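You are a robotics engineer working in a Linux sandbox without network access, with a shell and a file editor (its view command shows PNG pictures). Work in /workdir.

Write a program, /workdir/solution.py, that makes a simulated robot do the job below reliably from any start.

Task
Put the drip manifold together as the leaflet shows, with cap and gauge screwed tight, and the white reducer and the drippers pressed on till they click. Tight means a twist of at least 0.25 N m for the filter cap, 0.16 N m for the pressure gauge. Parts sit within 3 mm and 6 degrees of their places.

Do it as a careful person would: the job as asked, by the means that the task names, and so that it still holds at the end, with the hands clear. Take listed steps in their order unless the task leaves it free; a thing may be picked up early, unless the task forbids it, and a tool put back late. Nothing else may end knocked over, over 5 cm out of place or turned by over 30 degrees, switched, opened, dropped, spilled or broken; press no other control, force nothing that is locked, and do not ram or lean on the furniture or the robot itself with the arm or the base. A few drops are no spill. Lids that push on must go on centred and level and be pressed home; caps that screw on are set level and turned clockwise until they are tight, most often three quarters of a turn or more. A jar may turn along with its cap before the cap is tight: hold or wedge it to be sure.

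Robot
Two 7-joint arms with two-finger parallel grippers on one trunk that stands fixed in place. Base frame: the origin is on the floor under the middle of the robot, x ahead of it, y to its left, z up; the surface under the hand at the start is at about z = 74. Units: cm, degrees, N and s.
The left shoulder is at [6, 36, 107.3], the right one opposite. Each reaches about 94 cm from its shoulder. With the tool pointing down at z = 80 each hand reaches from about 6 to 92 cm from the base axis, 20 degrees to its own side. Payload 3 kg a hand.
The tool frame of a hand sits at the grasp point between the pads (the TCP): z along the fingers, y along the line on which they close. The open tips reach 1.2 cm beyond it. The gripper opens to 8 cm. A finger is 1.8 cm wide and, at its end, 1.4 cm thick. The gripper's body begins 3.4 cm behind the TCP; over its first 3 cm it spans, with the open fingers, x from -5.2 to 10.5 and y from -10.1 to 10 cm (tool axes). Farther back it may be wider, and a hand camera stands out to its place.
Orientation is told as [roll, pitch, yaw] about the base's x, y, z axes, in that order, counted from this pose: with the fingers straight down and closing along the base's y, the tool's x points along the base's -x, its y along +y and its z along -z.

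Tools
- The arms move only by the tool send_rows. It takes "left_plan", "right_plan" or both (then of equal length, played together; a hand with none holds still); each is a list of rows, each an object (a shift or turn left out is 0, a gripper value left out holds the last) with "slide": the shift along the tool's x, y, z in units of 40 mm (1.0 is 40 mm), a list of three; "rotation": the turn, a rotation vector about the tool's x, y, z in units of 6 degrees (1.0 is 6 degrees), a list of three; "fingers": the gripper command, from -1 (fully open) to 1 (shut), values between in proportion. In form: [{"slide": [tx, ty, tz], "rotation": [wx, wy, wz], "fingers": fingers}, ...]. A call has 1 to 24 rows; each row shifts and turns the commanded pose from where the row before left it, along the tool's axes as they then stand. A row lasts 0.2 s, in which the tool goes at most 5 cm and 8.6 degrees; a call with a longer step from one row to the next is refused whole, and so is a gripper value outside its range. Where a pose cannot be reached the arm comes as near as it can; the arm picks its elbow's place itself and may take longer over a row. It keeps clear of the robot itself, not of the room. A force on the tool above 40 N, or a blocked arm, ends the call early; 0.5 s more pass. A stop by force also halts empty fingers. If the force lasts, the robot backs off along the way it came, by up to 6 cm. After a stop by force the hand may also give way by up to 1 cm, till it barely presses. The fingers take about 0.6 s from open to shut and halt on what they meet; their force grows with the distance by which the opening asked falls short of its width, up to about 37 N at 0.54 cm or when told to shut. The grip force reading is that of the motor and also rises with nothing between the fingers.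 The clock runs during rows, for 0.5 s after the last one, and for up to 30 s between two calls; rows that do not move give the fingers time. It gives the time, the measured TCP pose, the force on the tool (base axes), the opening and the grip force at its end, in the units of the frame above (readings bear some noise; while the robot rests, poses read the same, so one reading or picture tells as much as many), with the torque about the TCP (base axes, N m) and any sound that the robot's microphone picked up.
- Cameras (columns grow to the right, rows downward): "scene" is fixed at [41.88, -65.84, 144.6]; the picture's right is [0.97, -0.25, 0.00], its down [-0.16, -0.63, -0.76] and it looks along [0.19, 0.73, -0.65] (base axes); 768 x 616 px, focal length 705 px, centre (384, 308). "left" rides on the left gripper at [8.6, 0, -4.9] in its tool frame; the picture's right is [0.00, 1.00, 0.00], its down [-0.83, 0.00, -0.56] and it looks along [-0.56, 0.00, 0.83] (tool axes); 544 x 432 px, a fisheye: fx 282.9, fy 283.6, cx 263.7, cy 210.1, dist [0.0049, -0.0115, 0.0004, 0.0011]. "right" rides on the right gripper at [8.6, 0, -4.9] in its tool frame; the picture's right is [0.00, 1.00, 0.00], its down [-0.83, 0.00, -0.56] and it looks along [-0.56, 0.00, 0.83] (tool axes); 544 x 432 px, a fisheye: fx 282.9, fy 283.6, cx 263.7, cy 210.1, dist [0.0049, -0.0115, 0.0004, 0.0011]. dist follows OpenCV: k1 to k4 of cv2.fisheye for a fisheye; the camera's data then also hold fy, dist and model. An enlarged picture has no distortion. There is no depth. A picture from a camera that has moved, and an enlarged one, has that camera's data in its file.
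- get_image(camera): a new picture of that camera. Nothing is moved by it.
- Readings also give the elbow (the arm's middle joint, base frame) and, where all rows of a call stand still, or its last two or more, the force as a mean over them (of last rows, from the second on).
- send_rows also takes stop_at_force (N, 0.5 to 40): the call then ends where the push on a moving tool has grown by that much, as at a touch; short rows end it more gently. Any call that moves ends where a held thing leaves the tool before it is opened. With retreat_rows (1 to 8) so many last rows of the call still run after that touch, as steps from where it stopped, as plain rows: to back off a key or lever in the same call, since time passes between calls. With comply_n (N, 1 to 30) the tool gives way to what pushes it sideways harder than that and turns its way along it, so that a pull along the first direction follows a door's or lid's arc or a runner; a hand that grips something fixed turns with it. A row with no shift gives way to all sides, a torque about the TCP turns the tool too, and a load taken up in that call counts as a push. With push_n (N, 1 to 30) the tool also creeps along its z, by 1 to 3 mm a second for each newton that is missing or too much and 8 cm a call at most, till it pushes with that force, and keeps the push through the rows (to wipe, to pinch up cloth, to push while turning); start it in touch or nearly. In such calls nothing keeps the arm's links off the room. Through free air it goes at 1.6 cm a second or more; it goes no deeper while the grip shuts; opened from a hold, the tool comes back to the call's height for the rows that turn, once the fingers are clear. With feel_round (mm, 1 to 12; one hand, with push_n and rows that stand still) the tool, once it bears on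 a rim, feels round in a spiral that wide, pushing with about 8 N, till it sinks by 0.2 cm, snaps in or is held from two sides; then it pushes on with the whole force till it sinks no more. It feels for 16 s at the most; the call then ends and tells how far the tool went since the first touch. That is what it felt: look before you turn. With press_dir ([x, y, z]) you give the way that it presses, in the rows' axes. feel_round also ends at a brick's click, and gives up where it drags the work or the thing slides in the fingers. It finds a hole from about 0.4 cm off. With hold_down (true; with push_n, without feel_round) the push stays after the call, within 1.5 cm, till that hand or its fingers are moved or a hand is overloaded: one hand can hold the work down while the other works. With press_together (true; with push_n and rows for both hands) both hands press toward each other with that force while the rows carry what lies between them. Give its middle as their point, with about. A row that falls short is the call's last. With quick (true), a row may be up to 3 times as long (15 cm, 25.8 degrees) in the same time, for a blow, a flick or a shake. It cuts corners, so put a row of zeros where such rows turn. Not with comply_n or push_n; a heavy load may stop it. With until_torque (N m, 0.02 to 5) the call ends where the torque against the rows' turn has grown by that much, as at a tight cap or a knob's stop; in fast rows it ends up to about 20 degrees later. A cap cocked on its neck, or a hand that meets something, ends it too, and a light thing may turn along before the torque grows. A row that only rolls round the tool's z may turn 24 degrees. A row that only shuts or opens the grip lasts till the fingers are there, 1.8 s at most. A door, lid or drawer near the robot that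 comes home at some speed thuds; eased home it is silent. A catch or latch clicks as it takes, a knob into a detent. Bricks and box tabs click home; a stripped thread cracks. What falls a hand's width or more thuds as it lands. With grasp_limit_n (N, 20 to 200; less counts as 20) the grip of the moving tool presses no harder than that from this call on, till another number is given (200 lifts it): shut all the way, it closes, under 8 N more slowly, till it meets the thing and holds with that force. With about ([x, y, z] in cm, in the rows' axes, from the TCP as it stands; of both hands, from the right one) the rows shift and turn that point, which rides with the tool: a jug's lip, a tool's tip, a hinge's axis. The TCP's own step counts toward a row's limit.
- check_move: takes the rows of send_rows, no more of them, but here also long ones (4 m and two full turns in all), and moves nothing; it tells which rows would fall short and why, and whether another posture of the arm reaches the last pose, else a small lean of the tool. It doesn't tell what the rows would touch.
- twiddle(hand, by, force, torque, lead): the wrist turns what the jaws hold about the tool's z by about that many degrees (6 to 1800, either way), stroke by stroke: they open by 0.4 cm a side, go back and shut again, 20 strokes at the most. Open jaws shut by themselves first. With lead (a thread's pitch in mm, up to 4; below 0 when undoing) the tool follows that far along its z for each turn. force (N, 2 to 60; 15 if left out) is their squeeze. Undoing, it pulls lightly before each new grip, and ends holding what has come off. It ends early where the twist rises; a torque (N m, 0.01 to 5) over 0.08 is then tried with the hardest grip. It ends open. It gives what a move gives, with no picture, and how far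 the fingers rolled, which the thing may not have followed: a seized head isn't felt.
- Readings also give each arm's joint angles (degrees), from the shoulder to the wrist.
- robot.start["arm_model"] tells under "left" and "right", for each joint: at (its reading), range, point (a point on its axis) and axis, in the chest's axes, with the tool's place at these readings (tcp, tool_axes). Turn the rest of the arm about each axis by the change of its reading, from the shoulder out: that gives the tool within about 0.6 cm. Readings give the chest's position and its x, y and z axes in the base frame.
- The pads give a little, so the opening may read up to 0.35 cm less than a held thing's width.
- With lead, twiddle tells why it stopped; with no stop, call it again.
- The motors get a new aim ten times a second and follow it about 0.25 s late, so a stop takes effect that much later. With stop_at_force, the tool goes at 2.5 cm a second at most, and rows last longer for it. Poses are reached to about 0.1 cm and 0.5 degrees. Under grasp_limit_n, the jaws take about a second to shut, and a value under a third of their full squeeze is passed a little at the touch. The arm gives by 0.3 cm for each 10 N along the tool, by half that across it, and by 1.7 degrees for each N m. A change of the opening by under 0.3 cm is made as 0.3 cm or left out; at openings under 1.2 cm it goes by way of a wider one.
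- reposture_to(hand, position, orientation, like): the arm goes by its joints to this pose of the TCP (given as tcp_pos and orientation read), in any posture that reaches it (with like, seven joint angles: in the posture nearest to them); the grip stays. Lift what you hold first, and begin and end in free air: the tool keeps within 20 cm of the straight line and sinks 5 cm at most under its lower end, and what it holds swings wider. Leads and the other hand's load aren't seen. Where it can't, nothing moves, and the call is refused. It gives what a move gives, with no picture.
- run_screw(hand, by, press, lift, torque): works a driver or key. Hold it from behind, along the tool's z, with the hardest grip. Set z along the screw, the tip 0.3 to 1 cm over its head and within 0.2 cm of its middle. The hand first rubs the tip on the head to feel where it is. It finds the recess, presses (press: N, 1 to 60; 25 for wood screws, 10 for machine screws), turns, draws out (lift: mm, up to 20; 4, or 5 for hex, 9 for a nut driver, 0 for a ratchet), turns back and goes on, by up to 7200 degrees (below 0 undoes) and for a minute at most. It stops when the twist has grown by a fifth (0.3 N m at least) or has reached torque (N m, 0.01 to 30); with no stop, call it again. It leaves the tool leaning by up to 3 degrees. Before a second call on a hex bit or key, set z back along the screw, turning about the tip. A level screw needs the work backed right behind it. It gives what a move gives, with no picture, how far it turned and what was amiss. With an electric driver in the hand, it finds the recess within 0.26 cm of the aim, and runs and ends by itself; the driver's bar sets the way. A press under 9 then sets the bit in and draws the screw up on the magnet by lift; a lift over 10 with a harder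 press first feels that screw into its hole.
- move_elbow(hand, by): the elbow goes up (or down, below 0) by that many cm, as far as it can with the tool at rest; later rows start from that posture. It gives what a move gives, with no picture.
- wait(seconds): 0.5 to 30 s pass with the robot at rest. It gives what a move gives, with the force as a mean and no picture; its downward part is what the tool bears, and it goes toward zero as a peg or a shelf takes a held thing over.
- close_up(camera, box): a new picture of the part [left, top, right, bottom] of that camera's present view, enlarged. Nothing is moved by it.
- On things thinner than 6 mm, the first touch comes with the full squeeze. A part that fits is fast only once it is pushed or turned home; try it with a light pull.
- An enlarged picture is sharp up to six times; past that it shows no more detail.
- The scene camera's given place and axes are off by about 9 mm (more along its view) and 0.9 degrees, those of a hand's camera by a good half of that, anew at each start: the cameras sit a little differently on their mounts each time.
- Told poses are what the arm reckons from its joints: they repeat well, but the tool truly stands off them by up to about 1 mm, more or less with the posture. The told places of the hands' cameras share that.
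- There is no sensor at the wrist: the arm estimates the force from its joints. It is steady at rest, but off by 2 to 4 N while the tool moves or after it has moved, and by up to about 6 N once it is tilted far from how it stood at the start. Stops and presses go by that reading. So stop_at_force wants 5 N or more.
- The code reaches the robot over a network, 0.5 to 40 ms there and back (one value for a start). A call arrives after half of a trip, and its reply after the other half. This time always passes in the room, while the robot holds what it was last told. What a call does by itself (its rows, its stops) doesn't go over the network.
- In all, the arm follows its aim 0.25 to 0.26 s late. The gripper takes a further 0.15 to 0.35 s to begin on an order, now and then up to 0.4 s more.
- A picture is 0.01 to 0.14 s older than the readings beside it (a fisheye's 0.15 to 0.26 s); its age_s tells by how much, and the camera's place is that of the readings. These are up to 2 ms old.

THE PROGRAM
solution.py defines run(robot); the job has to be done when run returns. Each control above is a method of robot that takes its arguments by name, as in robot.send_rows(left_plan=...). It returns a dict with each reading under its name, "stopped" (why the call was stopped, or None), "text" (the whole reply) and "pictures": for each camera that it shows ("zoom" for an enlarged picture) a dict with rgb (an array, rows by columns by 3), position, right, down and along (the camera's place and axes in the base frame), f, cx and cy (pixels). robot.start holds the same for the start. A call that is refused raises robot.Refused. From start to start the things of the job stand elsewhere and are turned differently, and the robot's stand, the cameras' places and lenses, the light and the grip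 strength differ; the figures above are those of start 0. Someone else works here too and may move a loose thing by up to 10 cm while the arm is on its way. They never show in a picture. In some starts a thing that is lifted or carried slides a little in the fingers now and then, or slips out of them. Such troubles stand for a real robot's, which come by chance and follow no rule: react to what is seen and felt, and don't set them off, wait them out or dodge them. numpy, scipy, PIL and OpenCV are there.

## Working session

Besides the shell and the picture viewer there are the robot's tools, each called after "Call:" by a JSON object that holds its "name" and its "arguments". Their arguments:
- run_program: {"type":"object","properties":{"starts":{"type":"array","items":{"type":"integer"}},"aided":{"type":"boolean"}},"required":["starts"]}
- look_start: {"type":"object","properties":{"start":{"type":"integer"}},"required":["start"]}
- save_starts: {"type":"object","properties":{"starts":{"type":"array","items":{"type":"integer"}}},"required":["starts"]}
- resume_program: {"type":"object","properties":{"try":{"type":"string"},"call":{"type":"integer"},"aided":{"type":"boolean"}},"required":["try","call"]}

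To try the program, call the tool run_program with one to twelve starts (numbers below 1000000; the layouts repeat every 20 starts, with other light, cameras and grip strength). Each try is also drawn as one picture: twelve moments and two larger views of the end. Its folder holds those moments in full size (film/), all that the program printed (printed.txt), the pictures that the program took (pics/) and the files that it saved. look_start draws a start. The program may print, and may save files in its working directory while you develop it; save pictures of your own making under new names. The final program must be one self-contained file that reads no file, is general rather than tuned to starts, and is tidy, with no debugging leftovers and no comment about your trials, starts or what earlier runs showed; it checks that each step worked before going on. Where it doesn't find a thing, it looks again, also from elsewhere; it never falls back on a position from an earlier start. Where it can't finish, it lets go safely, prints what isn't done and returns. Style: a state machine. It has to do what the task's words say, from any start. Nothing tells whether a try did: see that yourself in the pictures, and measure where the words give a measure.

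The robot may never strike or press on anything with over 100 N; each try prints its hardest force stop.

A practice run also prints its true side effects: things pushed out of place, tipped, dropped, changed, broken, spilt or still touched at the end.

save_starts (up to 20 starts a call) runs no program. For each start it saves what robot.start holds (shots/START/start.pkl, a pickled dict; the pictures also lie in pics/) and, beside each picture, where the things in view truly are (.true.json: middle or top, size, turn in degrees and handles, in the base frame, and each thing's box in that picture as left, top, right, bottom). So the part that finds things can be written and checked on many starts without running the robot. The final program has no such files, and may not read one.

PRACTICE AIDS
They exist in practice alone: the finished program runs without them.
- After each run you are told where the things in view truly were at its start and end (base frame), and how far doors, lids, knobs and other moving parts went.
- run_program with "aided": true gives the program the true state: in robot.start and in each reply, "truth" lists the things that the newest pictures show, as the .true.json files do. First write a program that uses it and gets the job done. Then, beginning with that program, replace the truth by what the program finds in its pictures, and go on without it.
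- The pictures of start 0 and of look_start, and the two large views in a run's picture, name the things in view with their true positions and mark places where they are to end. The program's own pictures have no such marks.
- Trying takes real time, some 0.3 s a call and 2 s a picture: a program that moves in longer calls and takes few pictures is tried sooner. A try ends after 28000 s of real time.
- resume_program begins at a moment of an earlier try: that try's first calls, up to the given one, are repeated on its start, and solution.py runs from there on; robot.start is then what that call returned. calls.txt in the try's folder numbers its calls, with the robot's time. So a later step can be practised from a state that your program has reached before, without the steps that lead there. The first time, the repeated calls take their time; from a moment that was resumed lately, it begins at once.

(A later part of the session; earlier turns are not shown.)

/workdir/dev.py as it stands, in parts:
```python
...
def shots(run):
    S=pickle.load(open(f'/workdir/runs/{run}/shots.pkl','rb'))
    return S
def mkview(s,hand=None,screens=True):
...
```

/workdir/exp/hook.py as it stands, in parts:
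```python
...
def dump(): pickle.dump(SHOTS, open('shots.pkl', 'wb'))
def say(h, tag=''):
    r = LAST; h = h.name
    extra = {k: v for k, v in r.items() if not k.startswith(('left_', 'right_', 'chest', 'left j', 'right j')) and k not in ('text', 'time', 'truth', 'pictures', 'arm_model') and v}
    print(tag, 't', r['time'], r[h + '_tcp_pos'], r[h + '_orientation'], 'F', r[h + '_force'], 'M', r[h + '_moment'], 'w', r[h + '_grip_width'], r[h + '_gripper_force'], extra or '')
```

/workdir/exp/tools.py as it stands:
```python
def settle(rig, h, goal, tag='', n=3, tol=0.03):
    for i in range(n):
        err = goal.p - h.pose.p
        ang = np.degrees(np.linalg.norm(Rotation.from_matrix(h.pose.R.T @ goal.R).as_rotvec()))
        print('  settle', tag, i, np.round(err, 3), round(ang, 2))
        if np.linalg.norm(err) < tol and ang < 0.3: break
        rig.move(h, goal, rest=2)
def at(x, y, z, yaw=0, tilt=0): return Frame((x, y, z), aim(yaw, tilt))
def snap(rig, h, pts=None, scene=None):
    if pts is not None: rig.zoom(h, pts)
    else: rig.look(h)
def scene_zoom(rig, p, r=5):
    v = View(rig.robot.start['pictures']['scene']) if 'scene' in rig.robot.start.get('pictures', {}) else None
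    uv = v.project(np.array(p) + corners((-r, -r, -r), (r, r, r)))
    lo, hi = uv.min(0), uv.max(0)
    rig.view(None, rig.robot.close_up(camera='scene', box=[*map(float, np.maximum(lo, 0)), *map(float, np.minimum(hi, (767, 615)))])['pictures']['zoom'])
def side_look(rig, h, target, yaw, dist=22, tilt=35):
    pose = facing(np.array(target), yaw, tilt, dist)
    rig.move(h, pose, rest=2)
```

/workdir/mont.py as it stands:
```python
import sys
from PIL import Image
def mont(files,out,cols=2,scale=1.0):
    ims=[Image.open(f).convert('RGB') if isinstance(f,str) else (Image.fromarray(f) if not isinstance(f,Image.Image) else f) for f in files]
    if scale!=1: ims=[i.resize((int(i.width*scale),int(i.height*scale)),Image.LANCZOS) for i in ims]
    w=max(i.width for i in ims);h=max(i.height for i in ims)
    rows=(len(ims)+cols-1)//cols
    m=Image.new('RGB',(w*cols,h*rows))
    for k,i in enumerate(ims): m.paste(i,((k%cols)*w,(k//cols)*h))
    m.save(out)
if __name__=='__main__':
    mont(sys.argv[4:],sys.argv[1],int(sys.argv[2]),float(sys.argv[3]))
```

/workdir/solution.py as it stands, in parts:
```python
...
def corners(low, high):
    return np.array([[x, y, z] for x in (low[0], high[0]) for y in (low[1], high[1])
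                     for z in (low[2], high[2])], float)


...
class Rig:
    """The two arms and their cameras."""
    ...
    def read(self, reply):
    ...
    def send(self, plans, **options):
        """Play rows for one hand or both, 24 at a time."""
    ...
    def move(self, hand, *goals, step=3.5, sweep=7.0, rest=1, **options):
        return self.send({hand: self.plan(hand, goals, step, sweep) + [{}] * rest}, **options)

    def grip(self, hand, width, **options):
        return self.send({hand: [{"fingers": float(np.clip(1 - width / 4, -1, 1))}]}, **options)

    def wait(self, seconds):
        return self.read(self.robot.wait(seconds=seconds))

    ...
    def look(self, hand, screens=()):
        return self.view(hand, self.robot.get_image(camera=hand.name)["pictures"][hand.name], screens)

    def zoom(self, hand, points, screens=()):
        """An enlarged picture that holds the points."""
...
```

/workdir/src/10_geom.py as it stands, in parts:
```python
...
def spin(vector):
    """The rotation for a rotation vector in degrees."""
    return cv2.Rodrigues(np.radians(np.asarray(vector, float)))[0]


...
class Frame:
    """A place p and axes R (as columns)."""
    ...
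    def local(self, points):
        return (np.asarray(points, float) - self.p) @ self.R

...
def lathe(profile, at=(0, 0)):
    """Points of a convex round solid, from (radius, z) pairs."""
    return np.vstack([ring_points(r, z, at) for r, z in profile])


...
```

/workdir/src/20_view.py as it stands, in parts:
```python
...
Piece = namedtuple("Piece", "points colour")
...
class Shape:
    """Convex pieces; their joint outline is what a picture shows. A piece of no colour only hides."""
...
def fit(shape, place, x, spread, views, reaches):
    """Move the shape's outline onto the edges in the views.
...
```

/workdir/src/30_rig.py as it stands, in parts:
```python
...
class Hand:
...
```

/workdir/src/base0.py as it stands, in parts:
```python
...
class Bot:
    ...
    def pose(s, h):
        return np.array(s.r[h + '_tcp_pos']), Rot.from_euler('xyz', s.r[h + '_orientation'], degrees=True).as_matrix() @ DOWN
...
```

View /workdir/v/a.png

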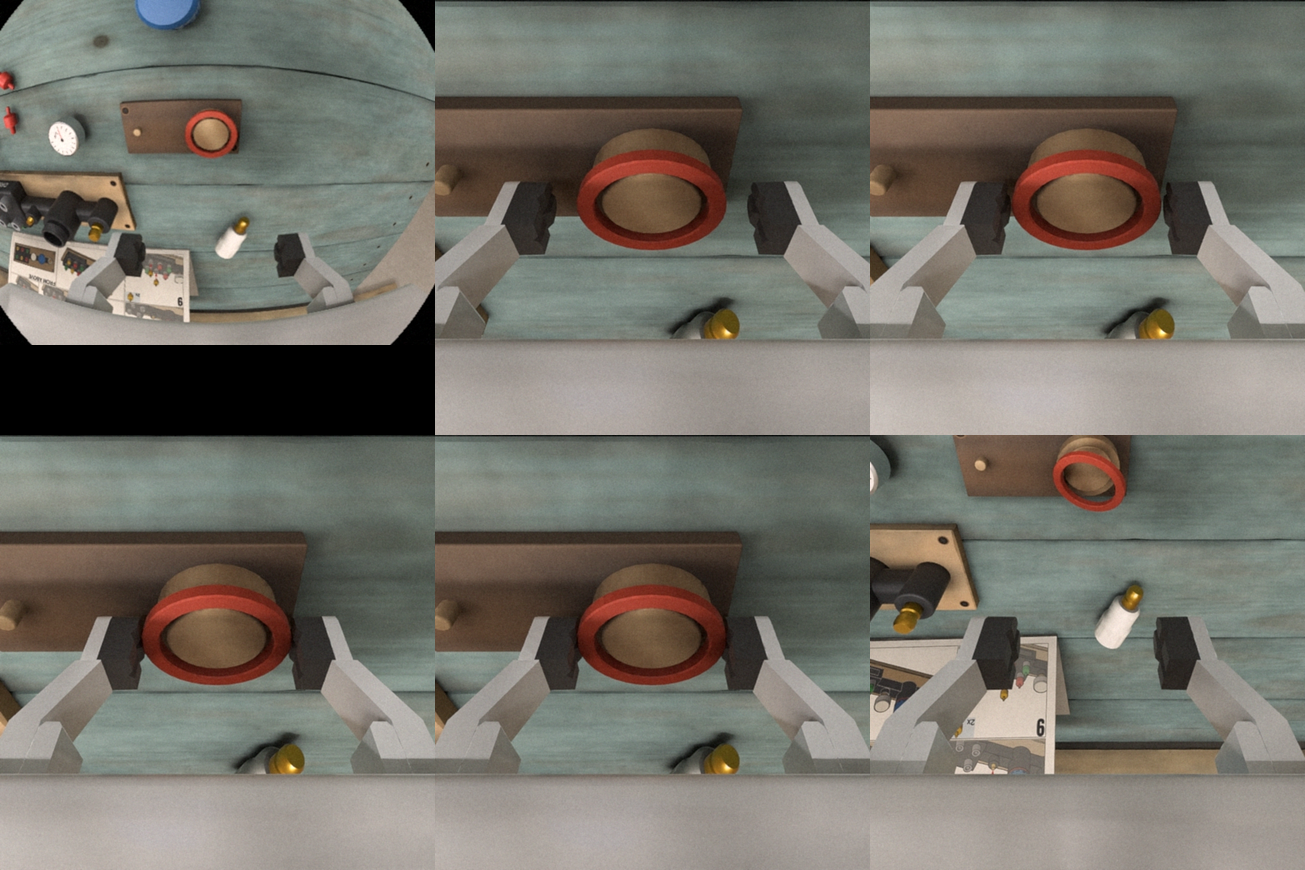

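```bash
cd /workdir
sed -i "s/extra = {k: v for k, v in r.items() if not k.startswith(('left_', 'right_', 'chest', 'left j', 'right j'))/extra = {k: v for k, v in r.items() if not k.startswith(('left_', 'right_', 'chest', 'left j', 'right j', 'stops so', 'stopped in'))/" exp/hook.py
cat > exp/e4.py <<'E'
def run(robot):
    rig = Rig(robot); L, R = rig.hands
    try: go(rig, L, R)
    finally: dump()
def go(rig, L, R):
    H = np.array([69.02, 17.05, 74.0])
    rig.move(R, R.park)
    sz = lambda: scene_zoom(rig, H + (0, 0, 8), 4)
    own = lambda: L.pose(corners((-3, -4, -0.5), (3, 4, 6)))
    # filter
    rig.move(L, at(58.3, 2.4, 90))
    rig.grip(L, 5.0)
    rig.move(L, at(58.3, 2.4, 80.0), rest=2); settle(rig, L, at(58.3, 2.4, 80.0), 'at filter', 2)
    r = rig.grip(L, 0, grasp_limit_n=20); say(L, 'shut')
    rig.move(L, at(58.3, 2.4, 92)); say(L, 'lifted')
    rig.move(L, at(H[0], H[1], 89.5), rest=2); settle(rig, L, at(H[0], H[1], 89.5), 'hover', 2); say(L, 'hover')
    rig.look(L); sz()
    for z in (87, 85, 84, 83.5, 83.2, 83, 82.8):
        r = rig.move(L, at(H[0], H[1], z), step=0.4, rest=2, stop_at_force=6); say(L, 'down %s' % z)
        if r['stopped']: break
    sz()
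    rig.grip(L, 5.0); say(L, 'released')
    rig.move(L, at(H[0], H[1], 92)); sz()
    # seal
    rig.grip(L, 7.0)
    rig.move(L, at(58.0, 37.2, 90))
    rig.move(L, at(58.0, 37.2, 76.7), rest=2); settle(rig, L, at(58.0, 37.2, 76.7), 'at seal', 2); say(L, 'at seal')
    rig.grip(L, 0, grasp_limit_n=20); say(L, 'grip'); rig.zoom(L, own())
    rig.move(L, at(58.0, 37.2, 90), step=1.5); say(L, 'lifted'); rig.zoom(L, own())
    rig.move(L, at(H[0], H[1], 86), rest=2); settle(rig, L, at(H[0], H[1], 86), 'hover', 2); say(L, 'hover')
    rig.zoom(L, own()); sz()
    for z in (83.5, 83, 82.6, 82.2, 81.8, 81.5):
        r = rig.move(L, at(H[0], H[1], z), step=0.4, rest=2, stop_at_force=6); say(L, 'down %s' % z)
        if r['stopped']: break
    sz(); rig.zoom(L, own())
    rig.grip(L, 7.0); say(L, 'released')
    rig.move(L, at(H[0], H[1], 88)); rig.zoom(L, H + corners((-3, -3, 4), (3, 3, 10))); sz()
    # cap
    C = (45.6, 33.7)
    rig.move(L, at(*C, 90, 100)); rig.grip(L, 7.5)
    rig.move(L, at(*C, 76.6, 100), rest=2); settle(rig, L, at(*C, 76.6, 100), 'at cap', 2)
    rig.grip(L, 0, grasp_limit_n=200); say(L, 'grip')
    rig.move(L, at(*C, 92, 100)); say(L, 'lifted')
    rig.move(L, at(H[0], H[1], 88, 90), rest=2); settle(rig, L, at(H[0], H[1], 88, 90), 'hover', 2); say(L, 'hover'); rig.zoom(L, own()); sz()
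    for z in (86, 85, 84.5, 84, 83.5, 83):
        r = rig.move(L, at(H[0], H[1], z, 90), step=0.4, rest=2, stop_at_force=6); say(L, 'down %s' % z)
        if r['stopped']: break
    sz()
    for i in range(12):
        r = rig.send({L: [{'rotation': [0, 0, 1.0]}] * 4 + [{}] * 2}, push_n=6, until_torque=0.4); say(L, 'turn')
        if r['stopped']: print(r['text']); break
    sz()
E
cat src/[1-4]*.py exp/hook.py exp/tools.py exp/e4.py > solution.py
```

```text
(no output)
```

Call:
{"name": "run_program", "arguments": {"starts": [10]}}

```text
start 10: the program ran to its end; ended at 103 s after 73 calls; force stops 4, the hardest at 60 N; side effects: dm cap is still touched; picture: runs/010_start10/film.png
truly, at the start (base frame, cm): mesh filter middle [58.3, 2.4, 77.0], turned 87.0 degrees; rubber seal middle [58.0, 37.2, 76.2], turned -90.0 degrees; filter cap middle [45.6, 33.7, 75.9], turned -139.0 degrees; pressure gauge middle [57.7, 21.1, 75.6], turned -39.0 degrees; pressure reducer middle [74.2, 40.6, 75.5], turned -111.0 degrees; dripper middle [49.8, 11.6, 75.0], turned 142.0 degrees; dripper middle [55.2, 10.5, 75.0], turned -5.0 degrees; dripper middle [76.2, 0.0, 75.0], turned 90.0 degrees; dripper middle [67.6, -27.3, 75.0], turned -117.0 degrees; dripper middle [73.4, -10.4, 75.0], turned 139.0 degrees; dripper middle [56.0, -29.4, 75.0], turned -155.0 degrees; leaflet middle [89.7, 13.2, 87.3], turned -87.0 degrees
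truly, at the end (base frame, cm): mesh filter middle [69.0, 17.0, 81.0], turned 87.0 degrees; rubber seal middle [58.0, 37.0, 76.2], turned -102.0 degrees; filter cap middle [69.0, 17.0, 83.3], turned -77.0 degrees; pressure gauge middle [57.7, 21.1, 75.6], turned -39.0 degrees; pressure reducer middle [74.2, 40.6, 75.5], turned -111.0 degrees; dripper middle [49.8, 11.6, 75.0], turned 142.0 degrees; dripper middle [55.2, 10.5, 75.0], turned -5.0 degrees; dripper middle [76.2, 0.0, 75.0], turned 90.0 degrees; dripper middle [67.6, -27.3, 75.0], turned -117.0 degrees; dripper middle [73.4, -10.4, 75.0], turned 139.0 degrees; dripper middle [56.0, -29.4, 75.0], turned -155.0 degrees; leaflet middle [89.7, 13.2, 87.3], turned -87.0 degrees
 at cap 0 [-0.02 -0.07 -0.04] 0.32
  settle at cap 1 [ 0.06  0.01 -0.06] 0.22
grip t 64.8 [45.65, 33.69, 76.51] [0.0, -0.1, 100.2] F [-2.1, 0.5, -0.1] M [-0.15, -0.18, 0.01] w 4.97 23.6 
lifted t 67.1 [45.53, 33.72, 92.01] [-0.1, 0.0, 99.8] F [0.4, 0.4, -1.3] M [-0.15, 0.01, -0.06] w 4.97 23.0 
  settle hover 0 [-0.08 -0.04 -0.04] 0.22
  settle hover 1 [ 0.02  0.04 -0.02] 0.32
hover t 72.7 [69.01, 17.04, 87.95] [0.4, 0.2, 90.0] F [-0.8, 1.7, -1.1] M [-0.24, -0.03, -0.17] w 4.97 23.1 
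down 86 t 75.4 [69.03, 17.07, 85.98] [0.1, -0.2, 90.0] F [0.9, 2.0, -1.0] M [-0.26, 0.08, 0.01] w 4.97 23.3 
down 85 t 77.5 [69.02, 17.07, 84.99] [-0.3, 0.1, 90.0] F [1.1, 0.9, 0.9] M [-0.18, 0.08, 0.02] w 4.97 23.2 
down 84.5 t 78.8 [69.05, 17.08, 84.5] [-0.3, 0.1, 90.0] F [0.4, 0.6, -0.3] M [-0.13, 0.0, 0.03] w 4.97 23.7 
down 84 t 80.2 [68.97, 17.0, 83.97] [0.1, -0.2, 90.0] F [2.2, 1.3, -0.7] M [-0.35, 0.14, -0.03] w 4.97 23.1 
down 83.5 t 81.2 [68.97, 17.0, 83.97] [0.1, -0.2, 90.0] F [1.5, 1.7, 0.1] M [-0.35, 0.16, -0.03] w 4.97 23.4 {'stopped': "stopped in row 3 (left hand): the force on the tool changed by as much as was asked; the commanded pose now lies on the row's line, as far along as the tool got"}
turn t 83.1 [68.94, 17.01, 83.95] [0.2, -0.2, 65.9] F [-3.0, 3.9, 6.2] M [-0.24, -0.02, -0.09] w 4.97 23.4 
turn t 85.6 [68.92, 17.02, 83.94] [0.2, -0.1, 42.3] F [-3.6, 3.9, 6.2] M [-0.12, 0.04, 0.12] w 4.97 22.8 
turn t 87.3 [68.91, 17.05, 83.94] [0.2, -0.1, 18.3] F [-4.4, 2.5, 5.3] M [-0.08, 0.11, -0.14] w 4.97 23.2 
turn t 89.0 [68.91, 17.07, 83.92] [0.1, -0.1, -5.7] F [-5.8, 4.0, 5.0] M [-0.15, -0.16, -0.02] w 4.97 23.4 
turn t 90.8 [68.92, 17.1, 83.91] [0.1, 0.0, -29.8] F [-5.6, 2.6, 6.6] M [-0.01, 0.04, -0.16] w 4.97 23.6 
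turn t 92.5 [68.94, 17.11, 83.91] [0.1, 0.0, -53.9] F [-4.6, 5.2, 5.1] M [-0.14, -0.08, 0.03] w 4.97 23.2 
turn t 94.2 [68.97, 17.12, 83.9] [0.1, 0.2, -78.0] F [-3.4, 4.7, 6.3] M [-0.12, -0.02, 0.05] w 4.97 22.7 
turn t 96.0 [68.99, 17.11, 83.89] [0.0, 0.2, -101.8] F [-4.5, 4.4, 5.5] M [-0.13, -0.12, 0.0] w 4.97 23.2 
turn t 97.7 [69.01, 17.09, 83.87] [0.0, 0.2, -126.0] F [-3.5, 2.1, 6.9] M [-0.06, 0.08, -0.12] w 4.97 22.7 
turn t 99.4 [69.02, 17.07, 83.85] [-0.1, 0.2, -150.0] F [-1.5, 1.0, 4.8] M [-0.15, -0.33, -0.04] w 4.97 22.8 
turn t 101.2 [69.03, 17.05, 83.84] [-0.1, 0.2, -173.7] F [-1.5, 2.3, 4.1] M [-0.01, -0.01, -0.13] w 4.97 22.1 
turn t 103.3 [69.04, 17.01, 83.81] [-0.1, 0.0, 162.0] F [-0.6, 2.6, 6.3] M [0.09, 0.23, 0.05] w 4.97 22.7
```

```bash
cd /workdir && cut -c1-260 runs/010_start10/printed.txt | head -34; cd runs/010_start10/pics; ls *.png | tr '\n' ' '; python3 /workdir/mont.py /workdir/v/a.png 5 0.5 $(ls *zoom.png)
```

```text
  settle at filter 0 [-0.02  0.04  0.02] 0.14
  settle at filter 1 [0.03 0.   0.01] 0.41
shut t 13.3 [58.28, 2.41, 80.02] [0.2, 0.2, 0.2] F [1.4, 1.4, -2.7] M [-0.1, 0.24, 0.03] w 2.6 17.7 
lifted t 15.5 [58.24, 2.45, 92.03] [0.0, -0.1, -0.2] F [0.8, 1.9, -3.7] M [-0.39, 0.18, -0.12] w 2.6 18.2 
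  settle hover 0 [ 0.    0.01 -0.07] 0.22
  settle hover 1 [ 0.    0.01 -0.07] 0.32
hover t 20.5 [69.03, 17.04, 89.45] [0.0, -0.1, -0.2] F [-0.2, 0.3, -0.1] M [-0.15, -0.08, -0.02] w 2.6 17.5 
down 87 t 23.6 [69.05, 17.05, 87.04] [0.0, -0.1, 0.3] F [0.9, 1.0, 1.6] M [-0.11, -0.01, 0.1] w 2.6 17.5 
down 85 t 26.3 [69.05, 17.06, 84.99] [0.0, 0.0, -0.2] F [1.2, 0.5, -0.7] M [-0.08, 0.18, 0.05] w 2.6 17.9 
down 84 t 28.4 [69.04, 17.06, 84.04] [0.0, 0.0, -0.2] F [1.9, 0.4, 2.6] M [-0.06, 0.23, 0.03] w 2.6 17.5 
down 83.5 t 29.6 [69.05, 17.03, 84.04] [0.1, 0.0, 0.3] F [1.2, -0.3, 1.0] M [0.01, 0.19, -0.01] w 2.6 17.3 {'stopped': "stopped in row 3 (left hand): the force on the tool changed by as much as was asked; the commanded pose now lies on the row's line, as far a
released t 30.8 [69.05, 17.04, 84.03] [0.0, 0.0, 0.3] F [1.4, -0.4, 0.3] M [0.0, 0.18, -0.01] w 4.99 0.1 
  settle at seal 0 [-0.05  0.02 -0.06] 0.28
  settle at seal 1 [-0.02 -0.02  0.04] 0.47
at seal t 41.2 [58.03, 37.22, 76.66] [-0.2, 0.0, -0.2] F [-0.2, -0.1, -0.7] M [-0.1, 0.01, -0.21] w 6.99 0.2 
grip t 43.0 [58.03, 37.23, 76.66] [-0.2, 0.0, -0.2] F [-0.3, -0.2, -0.8] M [-0.09, -0.02, -0.2] w 4.89 22.6 
lifted t 43.8 [58.02, 37.21, 76.74] [-0.1, 0.0, -0.2] F [0.0, -0.4, 0.1] M [-0.05, 0.03, -0.13] w 4.76 22.9 {'stopped': 'stopped in row 2 (left hand): the force on the tool passed its limit at 40 N (the readings are from after the stop); the commanded pose is 
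  settle hover 0 [ 10.61 -20.05   9.04] 1.76
  settle hover 1 [ 10.53 -20.08   9.08] 3.73
hover t 47.2 [58.72, 37.19, 77.02] [1.8, 3.1, 4.1] F [-0.1, 3.4, -1.1] M [0.04, -0.02, -0.1] w 4.5 14.4 {'stopped': 'stopped in row 3 (left hand): the force on the tool passed its limit at 42 N (the readings are from after the stop); the commanded pose is now 
down 83.5 t 48.5 [58.74, 37.23, 77.05] [2.0, 3.0, 4.2] F [0.6, 1.0, -2.3] M [-0.14, 0.02, 0.12] w 4.63 21.0 {'stopped': "stopped in row 3 (left hand): the force on the tool changed by as much as was asked; the commanded pose now lies on the row's line, as far 
released t 50.0 [58.64, 37.04, 77.08] [1.9, 3.0, 4.1] F [1.1, 0.4, -2.8] M [-0.08, 0.09, 0.09] w 6.97 0.1 
  settle at cap 0 [-0.02 -0.07 -0.04] 0.32
  settle at cap 1 [ 0.06  0.01 -0.06] 0.22
grip t 64.8 [45.65, 33.69, 76.51] [0.0, -0.1, 100.2] F [-2.1, 0.5, -0.1] M [-0.15, -0.18, 0.01] w 4.97 23.6 
lifted t 67.1 [45.53, 33.72, 92.01] [-0.1, 0.0, 99.8] F [0.4, 0.4, -1.3] M [-0.15, 0.01, -0.06] w 4.97 23.0 
  settle hover 0 [-0.08 -0.04 -0.04] 0.22
  settle hover 1 [ 0.02  0.04 -0.02] 0.32
hover t 72.7 [69.01, 17.04, 87.95] [0.4, 0.2, 90.0] F [-0.8, 1.7, -1.1] M [-0.24, -0.03, -0.17] w 4.97 23.1 
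down 86 t 75.4 [69.03, 17.07, 85.98] [0.1, -0.2, 90.0] F [0.9, 2.0, -1.0] M [-0.26, 0.08, 0.01] w 4.97 23.3 
down 85 t 77.5 [69.02, 17.07, 84.99] [-0.3, 0.1, 90.0] F [1.1, 0.9, 0.9] M [-0.18, 0.08, 0.02] w 4.97 23.2 
down 84.5 t 78.8 [69.05, 17.08, 84.5] [-0.3, 0.1, 90.0] F [0.4, 0.6, -0.3] M [-0.13, 0.0, 0.03] w 4.97 23.7 
down 84 t 80.2 [68.97, 17.0, 83.97] [0.1, -0.2, 90.0] F [2.2, 1.3, -0.7] M [-0.35, 0.14, -0.03] w 4.97 23.1 
down 83.5 t 81.2 [68.97, 17.0, 83.97] [0.1, -0.2, 90.0] F [1.5, 1.7, 0.1] M [-0.35, 0.16, -0.03] w 4.97 23.4 {'stopped': "stopped in row 3 (left hand): the force on the tool changed by as much as was asked; the commanded pose now lies on the row's line, as far
000_left.png 000_right.png 000_scene.png 015_left.png 016_zoom.png 023_zoom.png 026_zoom.png 035_zoom.png 037_zoom.png 041_zoom.png 042_zoom.png 045_zoom.png 046_zoom.png 049_zoom.png 050_zoom.png 064_zoom.png 065_zoom.png 072_zoom.png 089_zoom.png 
```

View /workdir/v/a.png

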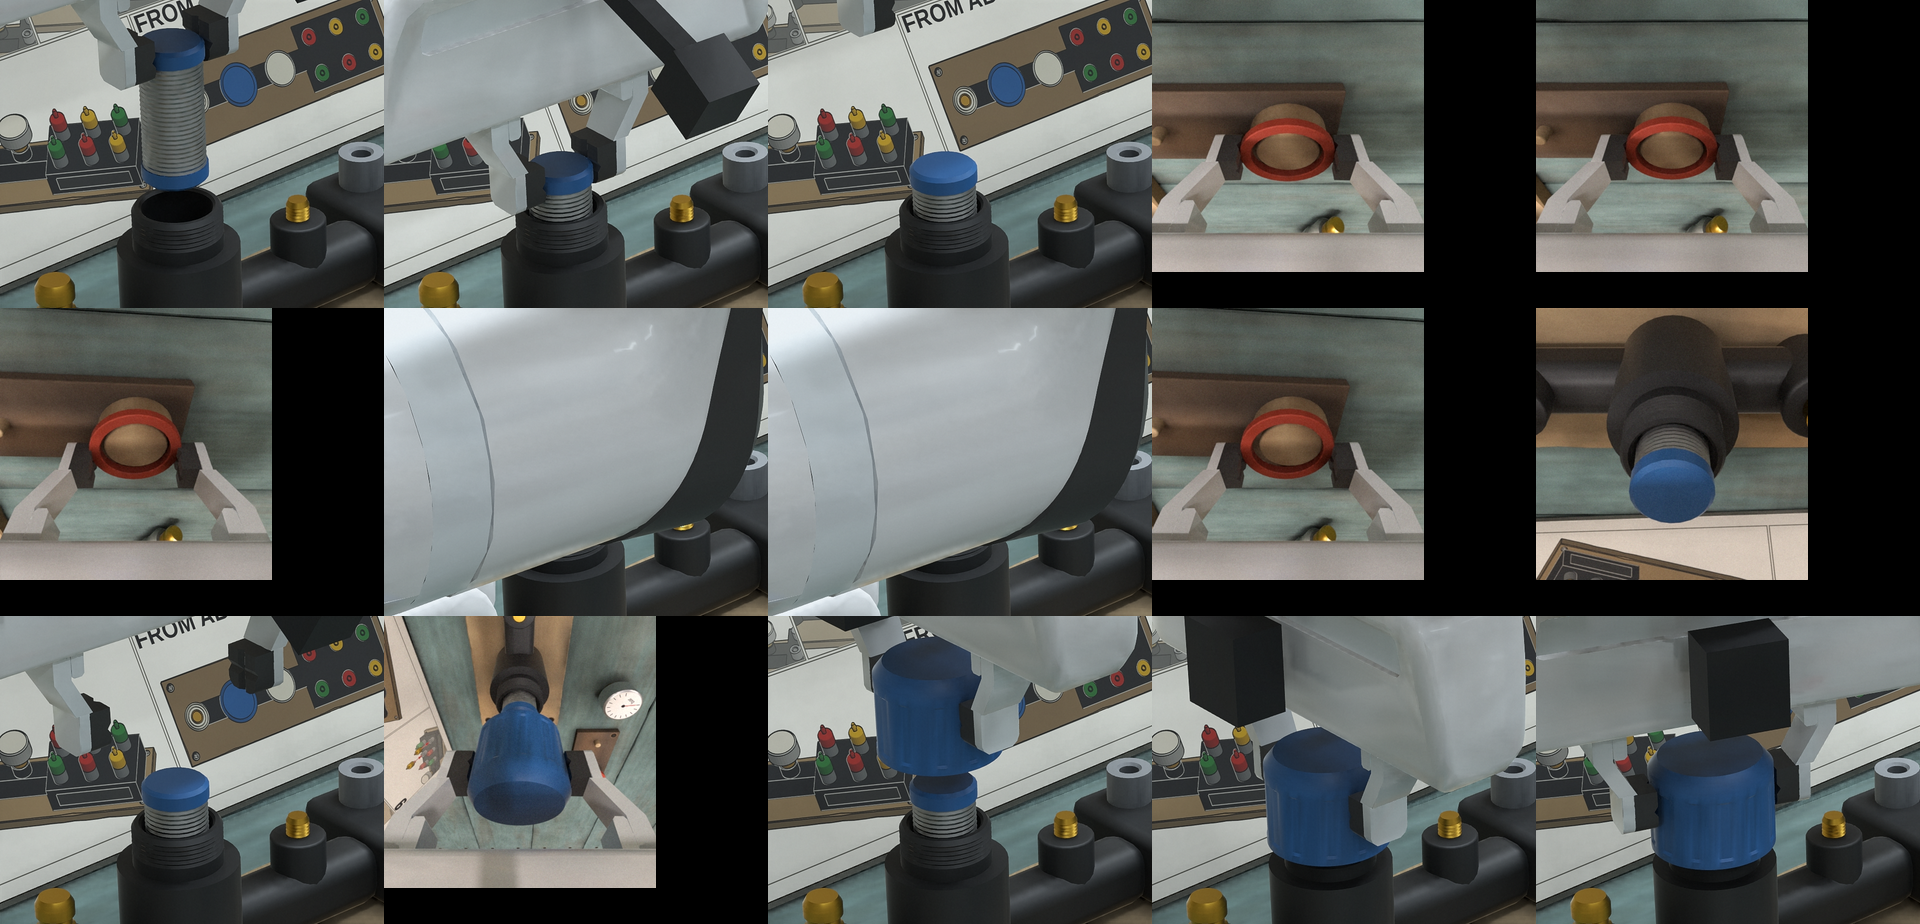

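```bash
cd /workdir && python3 - <<'E'
import cv2, numpy as np
from mont import mont
a=cv2.imread('runs/009_start10/pics/051_zoom.png')[0:130,210:350]
b=cv2.imread('runs/009_start10/pics/039_zoom.png')[130:350,60:470]
c=cv2.imread('runs/010_start10/pics/046_zoom.png')[140:360,100:420]
d=cv2.imread('runs/010_start10/pics/026_zoom.png')[0:160,40:260]
ims=[cv2.resize(x,None,fx=640/x.shape[1],fy=640/x.shape[1],interpolation=cv2.INTER_CUBIC) for x in (a,b,c,d)]
H=max(i.shape[0] for i in ims)
ims=[np.vstack([i,np.zeros((H-i.shape[0],i.shape[1],3),np.uint8)])[:,:640] for i in ims]
im=np.vstack([np.hstack(ims[:2]),np.hstack(ims[2:])])
im=(255*(im/255.)**0.6).astype(np.uint8)
cv2.imwrite('v/a.png',im)
E
```

```text
(no output)
```

View /workdir/v/a.png

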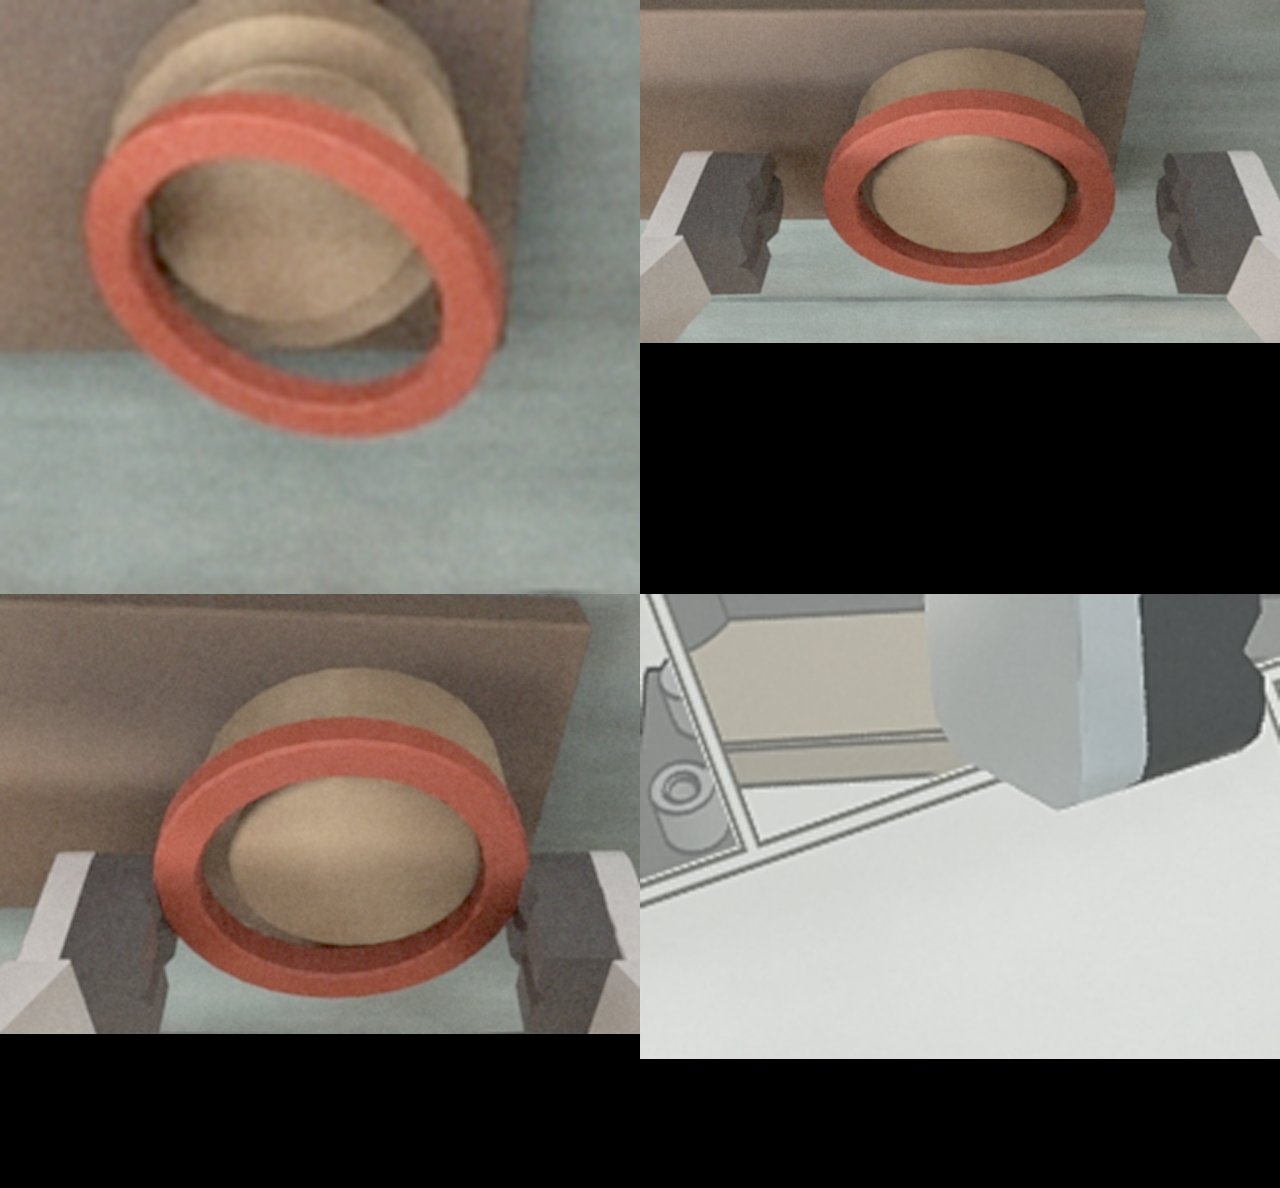

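```bash
cd /workdir && cat >> dev.py <<'E'
def hands_for(start):
    import os
    run='007_start%d'%start if start<10 else '008_start%d'%start
    C=pickle.load(open(f'/workdir/runs/{run}/calib.pkl','rb')); H={}
    for n,(p,R,mp,mR,g) in C.items():
        h=Hand(n,1 if n=='left' else -1); h.mount=Frame(p,R); h.manifold=Frame(mp,mR); h.gain=g; H[n]=h
    return H,run
E
cat > t6.py <<'E'
from dev import *
H,_=hands_for(10)
ring=Shape([Piece(lathe([(2.5,-.225),(2.5,.225)]),'red')])
ims=[]
for run in ('009_start10','010_start10'):
  for i,s in enumerate(shots(run)):
    if s['cam']!='left' or s.get('model')=='fisheye': continue
    v=mkview(s,H['left'],False)
    if v.tool.p[2]>78 or v.tool.p[1]<36: continue
    pl=lambda x,v:v.camera.local((ring.points*(x[3],x[4],1))@spin((x[5],x[6],0)).T+x[:3])
    f=fit(ring,pl,(58,37.2,76.22,1,1,0,0),(.3,.3,.01,.05,.05,.01,.01),[v],(.4,.3,.2,.1,.05))
    print(run,i,v.tool.p,v.widths['left'],f.x[:3],5*f.x[3:5],f.x[5:],round(f.support,2),round(f.error,2))
E
python3 t6.py
```

```text
009_start10 7 [57.99 37.19 76.89] 6.97 [57.979 37.197 76.22 ] [4.901 4.96 ] [-0.  0.] 1.0 0.41
009_start10 8 [57.99 37.2  76.89] 5.56 [57.981 37.203 76.22 ] [4.901 4.951] [-0.  0.] 0.99 0.49
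009_start10 9 [57.99 37.2  76.89] 5.15 [57.981 37.202 76.22 ] [4.892 4.989] [-0.  0.] 0.99 0.59
009_start10 10 [57.99 37.2  76.89] 4.99 [57.982 37.208 76.22 ] [4.897 4.971] [-0.  0.] 0.99 0.57
010_start10 4 [58.03 37.23 76.66] 4.89 [58.025 37.218 76.22 ] [4.91  4.953] [-0.  0.] 0.91 0.55
010_start10 5 [58.02 37.21 76.74] 4.76 [57.972 37.212 76.22 ] [4.894 4.865] [0. 0.] 0.94 0.56
010_start10 6 [58.72 37.19 77.02] 4.5 [58.044 37.167 76.22 ] [4.902 4.812] [-0.  0.] 0.92 0.54
010_start10 9 [58.74 37.23 77.05] 4.63 [58.09  37.218 76.22 ] [4.93  4.894] [-0.  0.] 0.99 0.53
```

```bash
cd /workdir
cat > exp/e4.py <<'E'
def run(robot):
    rig = Rig(robot); L, R = rig.hands
    try: go(rig, L, R)
    finally: dump()
def go(rig, L, R):
    H = np.array([69.02, 17.05, 74.0])
    rig.move(R, R.park)
    sz = lambda: scene_zoom(rig, H + (0, -2, 8), 5)
    own = lambda: L.pose(corners((-3, -4, -0.5), (3, 4, 6)))
    rig.move(L, at(58.3, 2.4, 90))
    rig.move(L, at(58.3, 2.4, 80.0), rest=2)
    r = rig.grip(L, 0, grasp_limit_n=20)
    rig.move(L, at(58.3, 2.4, 92), at(H[0], H[1], 89.5), rest=2); settle(rig, L, at(H[0], H[1], 89.5), 'hover', 1)
    r = rig.move(L, at(H[0], H[1], 83.9), step=0.5, rest=2, stop_at_force=6); say(L, 'down')
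    rig.grip(L, 7.0)
    rig.move(L, at(H[0], H[1], 92))
    # seal
    rig.move(L, at(58.0, 37.2, 90))
    for z in (77.3, 77.15, 77.0):
        rig.move(L, at(58.0, 37.2, z), rest=2); settle(rig, L, at(58.0, 37.2, z), 'at seal', 1)
        rig.grip(L, 0, grasp_limit_n=20); rig.wait(0.5); say(L, 'grip')
        r = rig.move(L, at(58.0, 37.2, z + 1.0), step=0.3, stop_at_force=10); say(L, 'lifted'); rig.zoom(L, own())
        if z == 77.0 and not r['stopped']: break
        rig.move(L, at(58.0, 37.2, z), step=0.3, stop_at_force=10); rig.grip(L, 6.5)
    else:
        rig.move(L, at(58.0, 37.2, 77.2), rest=2); rig.grip(L, 0, grasp_limit_n=20)
    rig.move(L, at(58.0, 37.2, 90), step=1.5); say(L, 'lifted')
    rig.move(L, at(H[0], H[1], 86), rest=2); settle(rig, L, at(H[0], H[1], 86), 'hover', 1); say(L, 'hover')
    rig.zoom(L, own()); sz()
    r = rig.move(L, at(H[0], H[1], 81.0), step=0.4, rest=2, stop_at_force=6); say(L, 'down')
    sz(); rig.zoom(L, own())
    rig.grip(L, 7.0); say(L, 'released')
    rig.move(L, at(H[0], H[1], 88)); rig.zoom(L, H + corners((-3, -3, 4), (3, 3, 10))); sz()
    # cap
    C = (45.6, 33.7)
    rig.move(L, at(*C, 90, 100)); rig.grip(L, 7.5)
    rig.move(L, at(*C, 76.6, 100), rest=2); settle(rig, L, at(*C, 76.6, 100), 'at cap', 1)
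    rig.grip(L, 0, grasp_limit_n=200); say(L, 'grip')
    rig.move(L, at(*C, 92, 100), at(H[0], H[1], 88, 0), rest=2); settle(rig, L, at(H[0], H[1], 88, 0), 'hover', 1)
    r = rig.move(L, at(H[0], H[1], 83, 0), step=0.4, rest=2, stop_at_force=6); say(L, 'down')
    sz()
    for i in range(4):
        r = rig.read(rig.robot.twiddle(hand='left', by=360, force=15, torque=0.35, lead=2)); say(L, 'twiddle'); sz()
E
cat src/[1-4]*.py exp/hook.py exp/tools.py exp/e4.py > solution.py
```

```text
(no output)
```

Call:
{"name": "run_program", "arguments": {"starts": [10]}}

```text
start 10: the program ran to its end; ended at 196 s after 62 calls; force stops 2, the hardest at 40 N; side effects: none; picture: runs/011_start10/film.png
truly, at the start (base frame, cm): mesh filter middle [58.3, 2.4, 77.0], turned 87.0 degrees; rubber seal middle [58.0, 37.2, 76.2], turned -90.0 degrees; filter cap middle [45.6, 33.7, 75.9], turned -139.0 degrees; pressure gauge middle [57.7, 21.1, 75.6], turned -39.0 degrees; pressure reducer middle [74.2, 40.6, 75.5], turned -111.0 degrees; dripper middle [49.8, 11.6, 75.0], turned 142.0 degrees; dripper middle [55.2, 10.5, 75.0], turned -5.0 degrees; dripper middle [76.2, 0.0, 75.0], turned 90.0 degrees; dripper middle [67.6, -27.3, 75.0], turned -117.0 degrees; dripper middle [73.4, -10.4, 75.0], turned 139.0 degrees; dripper middle [56.0, -29.4, 75.0], turned -155.0 degrees; leaflet middle [89.7, 13.2, 87.3], turned -87.0 degrees
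truly, at the end (base frame, cm): mesh filter middle [68.9, 17.0, 81.0], turned 87.0 degrees; rubber seal middle [57.9, 37.2, 76.2], turned -96.0 degrees; filter cap middle [69.0, 17.0, 82.8], turned 121.0 degrees; pressure gauge middle [57.7, 21.1, 75.6], turned -39.0 degrees; pressure reducer middle [74.2, 40.6, 75.5], turned -111.0 degrees; dripper middle [49.8, 11.6, 75.0], turned 142.0 degrees; dripper middle [55.2, 10.5, 75.0], turned -5.0 degrees; dripper middle [76.2, 0.0, 75.0], turned 90.0 degrees; dripper middle [67.6, -27.3, 75.0], turned -117.0 degrees; dripper middle [73.4, -10.4, 75.0], turned 139.0 degrees; dripper middle [56.0, -29.4, 75.0], turned -155.0 degrees; leaflet middle [89.7, 13.2, 87.3], turned -87.0 degrees
-0.1, -0.17, -0.01] w 2.21 0.0 {'stopped': 'stopped in row 6 (left hand): the held thing left the tool; the commanded pose is now the measured one'}
  settle at seal 0 [-0.04  0.02 -0.34] 0.1
grip t 45.4 [58.12, 37.18, 77.51] [0.0, 0.0, -0.2] F [-0.8, 0.9, 1.5] M [-0.19, 0.1, 0.02] w 0.0 18.4 
lifted t 47.3 [58.04, 37.26, 78.06] [0.0, 0.0, -0.1] F [-1.5, 0.1, -0.5] M [-0.19, -0.07, -0.05] w 0.0 18.3 
  settle at seal 0 [ 0.    0.03 -0.5 ] 0.32
grip t 59.7 [58.02, 37.19, 77.47] [0.0, -0.1, 0.3] F [2.2, 0.4, 1.5] M [-0.25, 0.12, 0.16] w 0.0 18.5 
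lifted t 61.4 [57.88, 37.18, 77.95] [0.0, -0.1, 0.3] F [-0.7, -1.5, -3.0] M [-0.01, 0.01, 0.07] w 0.0 18.1 
lifted t 64.6 [58.05, 37.21, 90.1] [0.0, 0.3, -0.2] F [0.7, -0.5, -3.1] M [-0.04, -0.08, -0.03] w 0.0 18.2 
  settle hover 0 [0.   0.01 0.05] 0.36
hover t 68.7 [69.03, 17.04, 85.99] [0.1, -0.5, 0.3] F [0.0, 0.8, -0.2] M [-0.26, 0.03, -0.04] w 0.0 18.3 
down t 70.5 [69.08, 17.01, 85.19] [0.1, -0.4, 0.3] F [0.1, -0.1, -1.5] M [-0.06, 0.1, -0.07] w 0.0 18.0 {'stopped': "stopped in row 6 (left hand): the force on the tool changed by as much as was asked; the commanded pose now lies on the row's line, as far along as the tool got"}
released t 72.0 [69.07, 17.0, 85.18] [-0.3, -0.2, 0.2] F [-0.1, 0.4, -1.4] M [-0.14, 0.02, -0.07] w 6.97 0.0 
  settle at cap 0 [-0.05  0.01 -0.02] 0.25
grip t 83.4 [45.58, 33.74, 76.63] [0.0, 0.3, 100.1] F [0.6, -1.0, -1.0] M [0.16, 0.08, -0.07] w 4.97 23.5 
  settle hover 0 [0.07 0.16 0.15] 0.1
down t 94.4 [68.95, 17.05, 84.1] [0.1, 0.0, 0.0] F [0.5, 0.0, 0.1] M [0.02, -0.05, -0.02] w 4.97 22.9 {'stopped': "stopped in row 14 (left hand): the force on the tool changed by as much as was asked; the commanded pose now lies on the row's line, as far along as the tool got"}
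twiddle t 114.1 [68.96, 17.05, 83.9] [-0.2, 0.0, 179.7] F [0.0, -0.1, -2.2] M [0.02, -0.06, -0.09] w 7.46 0.0 {'fingers rolled': 360.0, 'strokes': 3}
twiddle t 143.8 [68.96, 17.12, 83.72] [-0.4, 0.4, 179.1] F [-0.6, 2.1, -1.6] M [-0.31, -0.12, -0.08] w 7.46 0.0 {'fingers rolled': 360.0, 'strokes': 3}
twiddle t 181.7 [68.94, 17.06, 83.61] [0.6, 0.2, -121.4] F [2.9, 1.6, -2.9] M [-0.2, 0.14, -0.03] w 7.54 0.1 {'stopped': 'the twist at the wrist rose to the torque asked for', 'fingers rolled': 311.0, 'strokes': 4}
twiddle t 195.6 [68.97, 17.06, 83.64] [0.0, 0.5, -134.5] F [2.6, 1.0, -0.6] M [-0.13, 0.15, -0.05] w 7.51 0.1 {'stopped': 'the twist at the wrist rose to the torque asked for', 'fingers rolled': 1.0, 'strokes': 2}
```

```bash
cd /workdir && cut -c1-240 runs/011_start10/printed.txt | head -8; cd runs/011_start10/pics; ls *.png | tr '\n' ' '; python3 /workdir/mont.py /workdir/v/a.png 4 0.5 $(ls *zoom.png | sed -n '1,3p;12,16p')
```

```text
  settle hover 0 [-0.07  0.09  0.01] 0.41
down t 19.9 [69.01, 17.05, 84.02] [-0.1, -0.1, 0.1] F [0.7, 0.9, 1.8] M [-0.17, -0.03, 0.01] w 2.6 17.7 
  settle at seal 0 [ 0.05  0.   -0.03] 0.17
grip t 32.1 [58.01, 37.24, 77.31] [0.1, 0.0, -0.1] F [-0.1, 1.5, -1.1] M [-0.22, 0.03, -0.01] w 4.89 23.1 
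lifted t 33.6 [58.0, 37.2, 78.14] [0.1, -0.1, -0.1] F [-1.0, 0.4, -3.2] M [-0.1, -0.17, -0.01] w 2.21 0.0 {'stopped': 'stopped in row 6 (left hand): the held thing left the tool; the commanded pose is now the measured one'}
  settle at seal 0 [-0.04  0.02 -0.34] 0.1
grip t 45.4 [58.12, 37.18, 77.51] [0.0, 0.0, -0.2] F [-0.8, 0.9, 1.5] M [-0.19, 0.1, 0.02] w 0.0 18.4 
lifted t 47.3 [58.04, 37.26, 78.06] [0.0, 0.0, -0.1] F [-1.5, 0.1, -0.5] M [-0.19, -0.07, -0.05] w 0.0 18.3 
000_left.png 000_right.png 000_scene.png 021_zoom.png 031_zoom.png 041_zoom.png 046_zoom.png 047_zoom.png 049_zoom.png 050_zoom.png 054_zoom.png 055_zoom.png 069_zoom.png 072_zoom.png 075_zoom.png 078_zoom.png 081_zoom.png 
```

View /workdir/v/a.png

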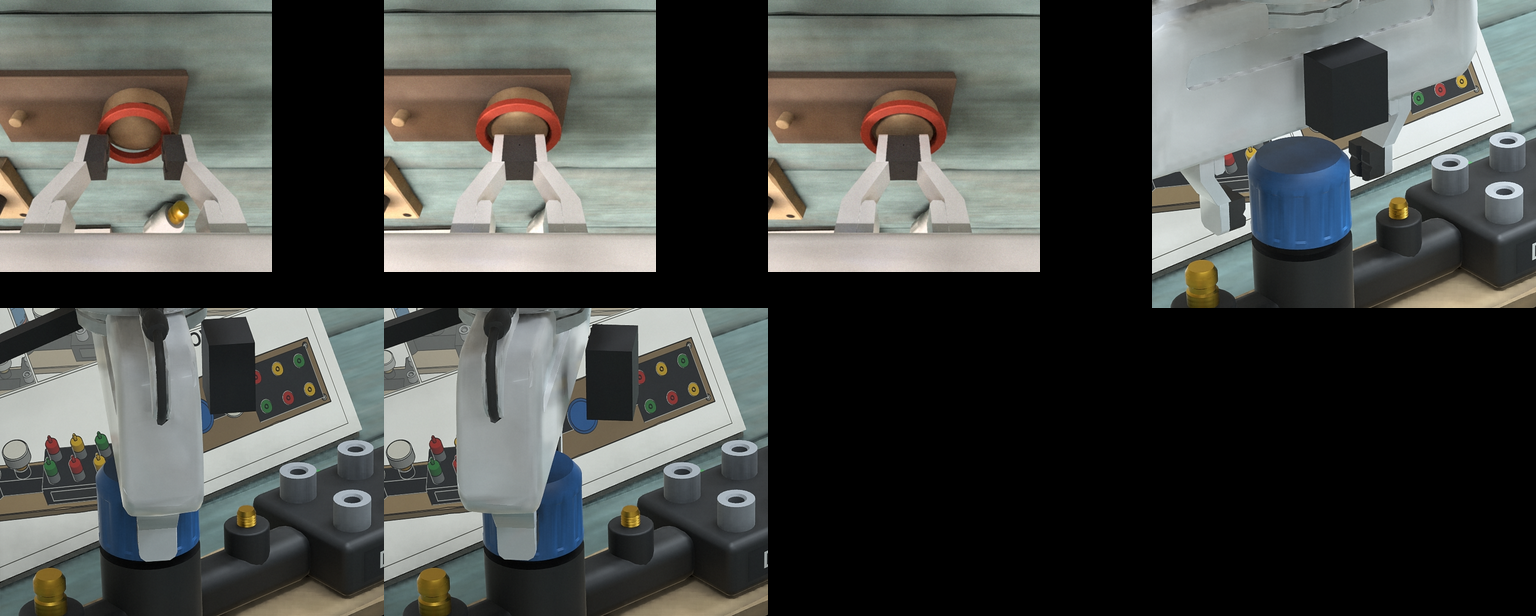

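```bash
cd /workdir
cat > exp/e4.py <<'E'
def run(robot):
    rig = Rig(robot); L, R = rig.hands
    try: go(rig, L, R)
    finally: dump()
def go(rig, L, R):
    rig.move(R, R.park)
    own = lambda: L.pose(corners((-3, -4, -0.5), (3, 4, 6)))
    S = (58.0, 37.2)
    rig.move(L, at(*S, 85)); rig.grip(L, 6.5)
    for z in (77.0, 77.1, 76.9, 76.8, 77.2):
        rig.move(L, at(*S, z), rest=2); rig.move(L, at(*S, z), rest=2)
        rig.grip(L, 0, grasp_limit_n=20); rig.wait(0.5); say(L, 'grip')
        r = rig.move(L, at(*S, z + 0.8), step=0.3, stop_at_force=10); say(L, '  lifted')
        if r['stopped']: break
        r = rig.move(L, at(*S, z + 10)); r2 = rig.move(L, at(*S, z + 2)); say(L, '  carried'); rig.zoom(L, own())
        if r['stopped'] or r2['stopped']: break
        rig.move(L, at(*S, z + 0.05), step=0.5, stop_at_force=6); rig.grip(L, 6.5)
E
cat src/[1-4]*.py exp/hook.py exp/tools.py exp/e4.py > solution.py
```

```text
(no output)
```

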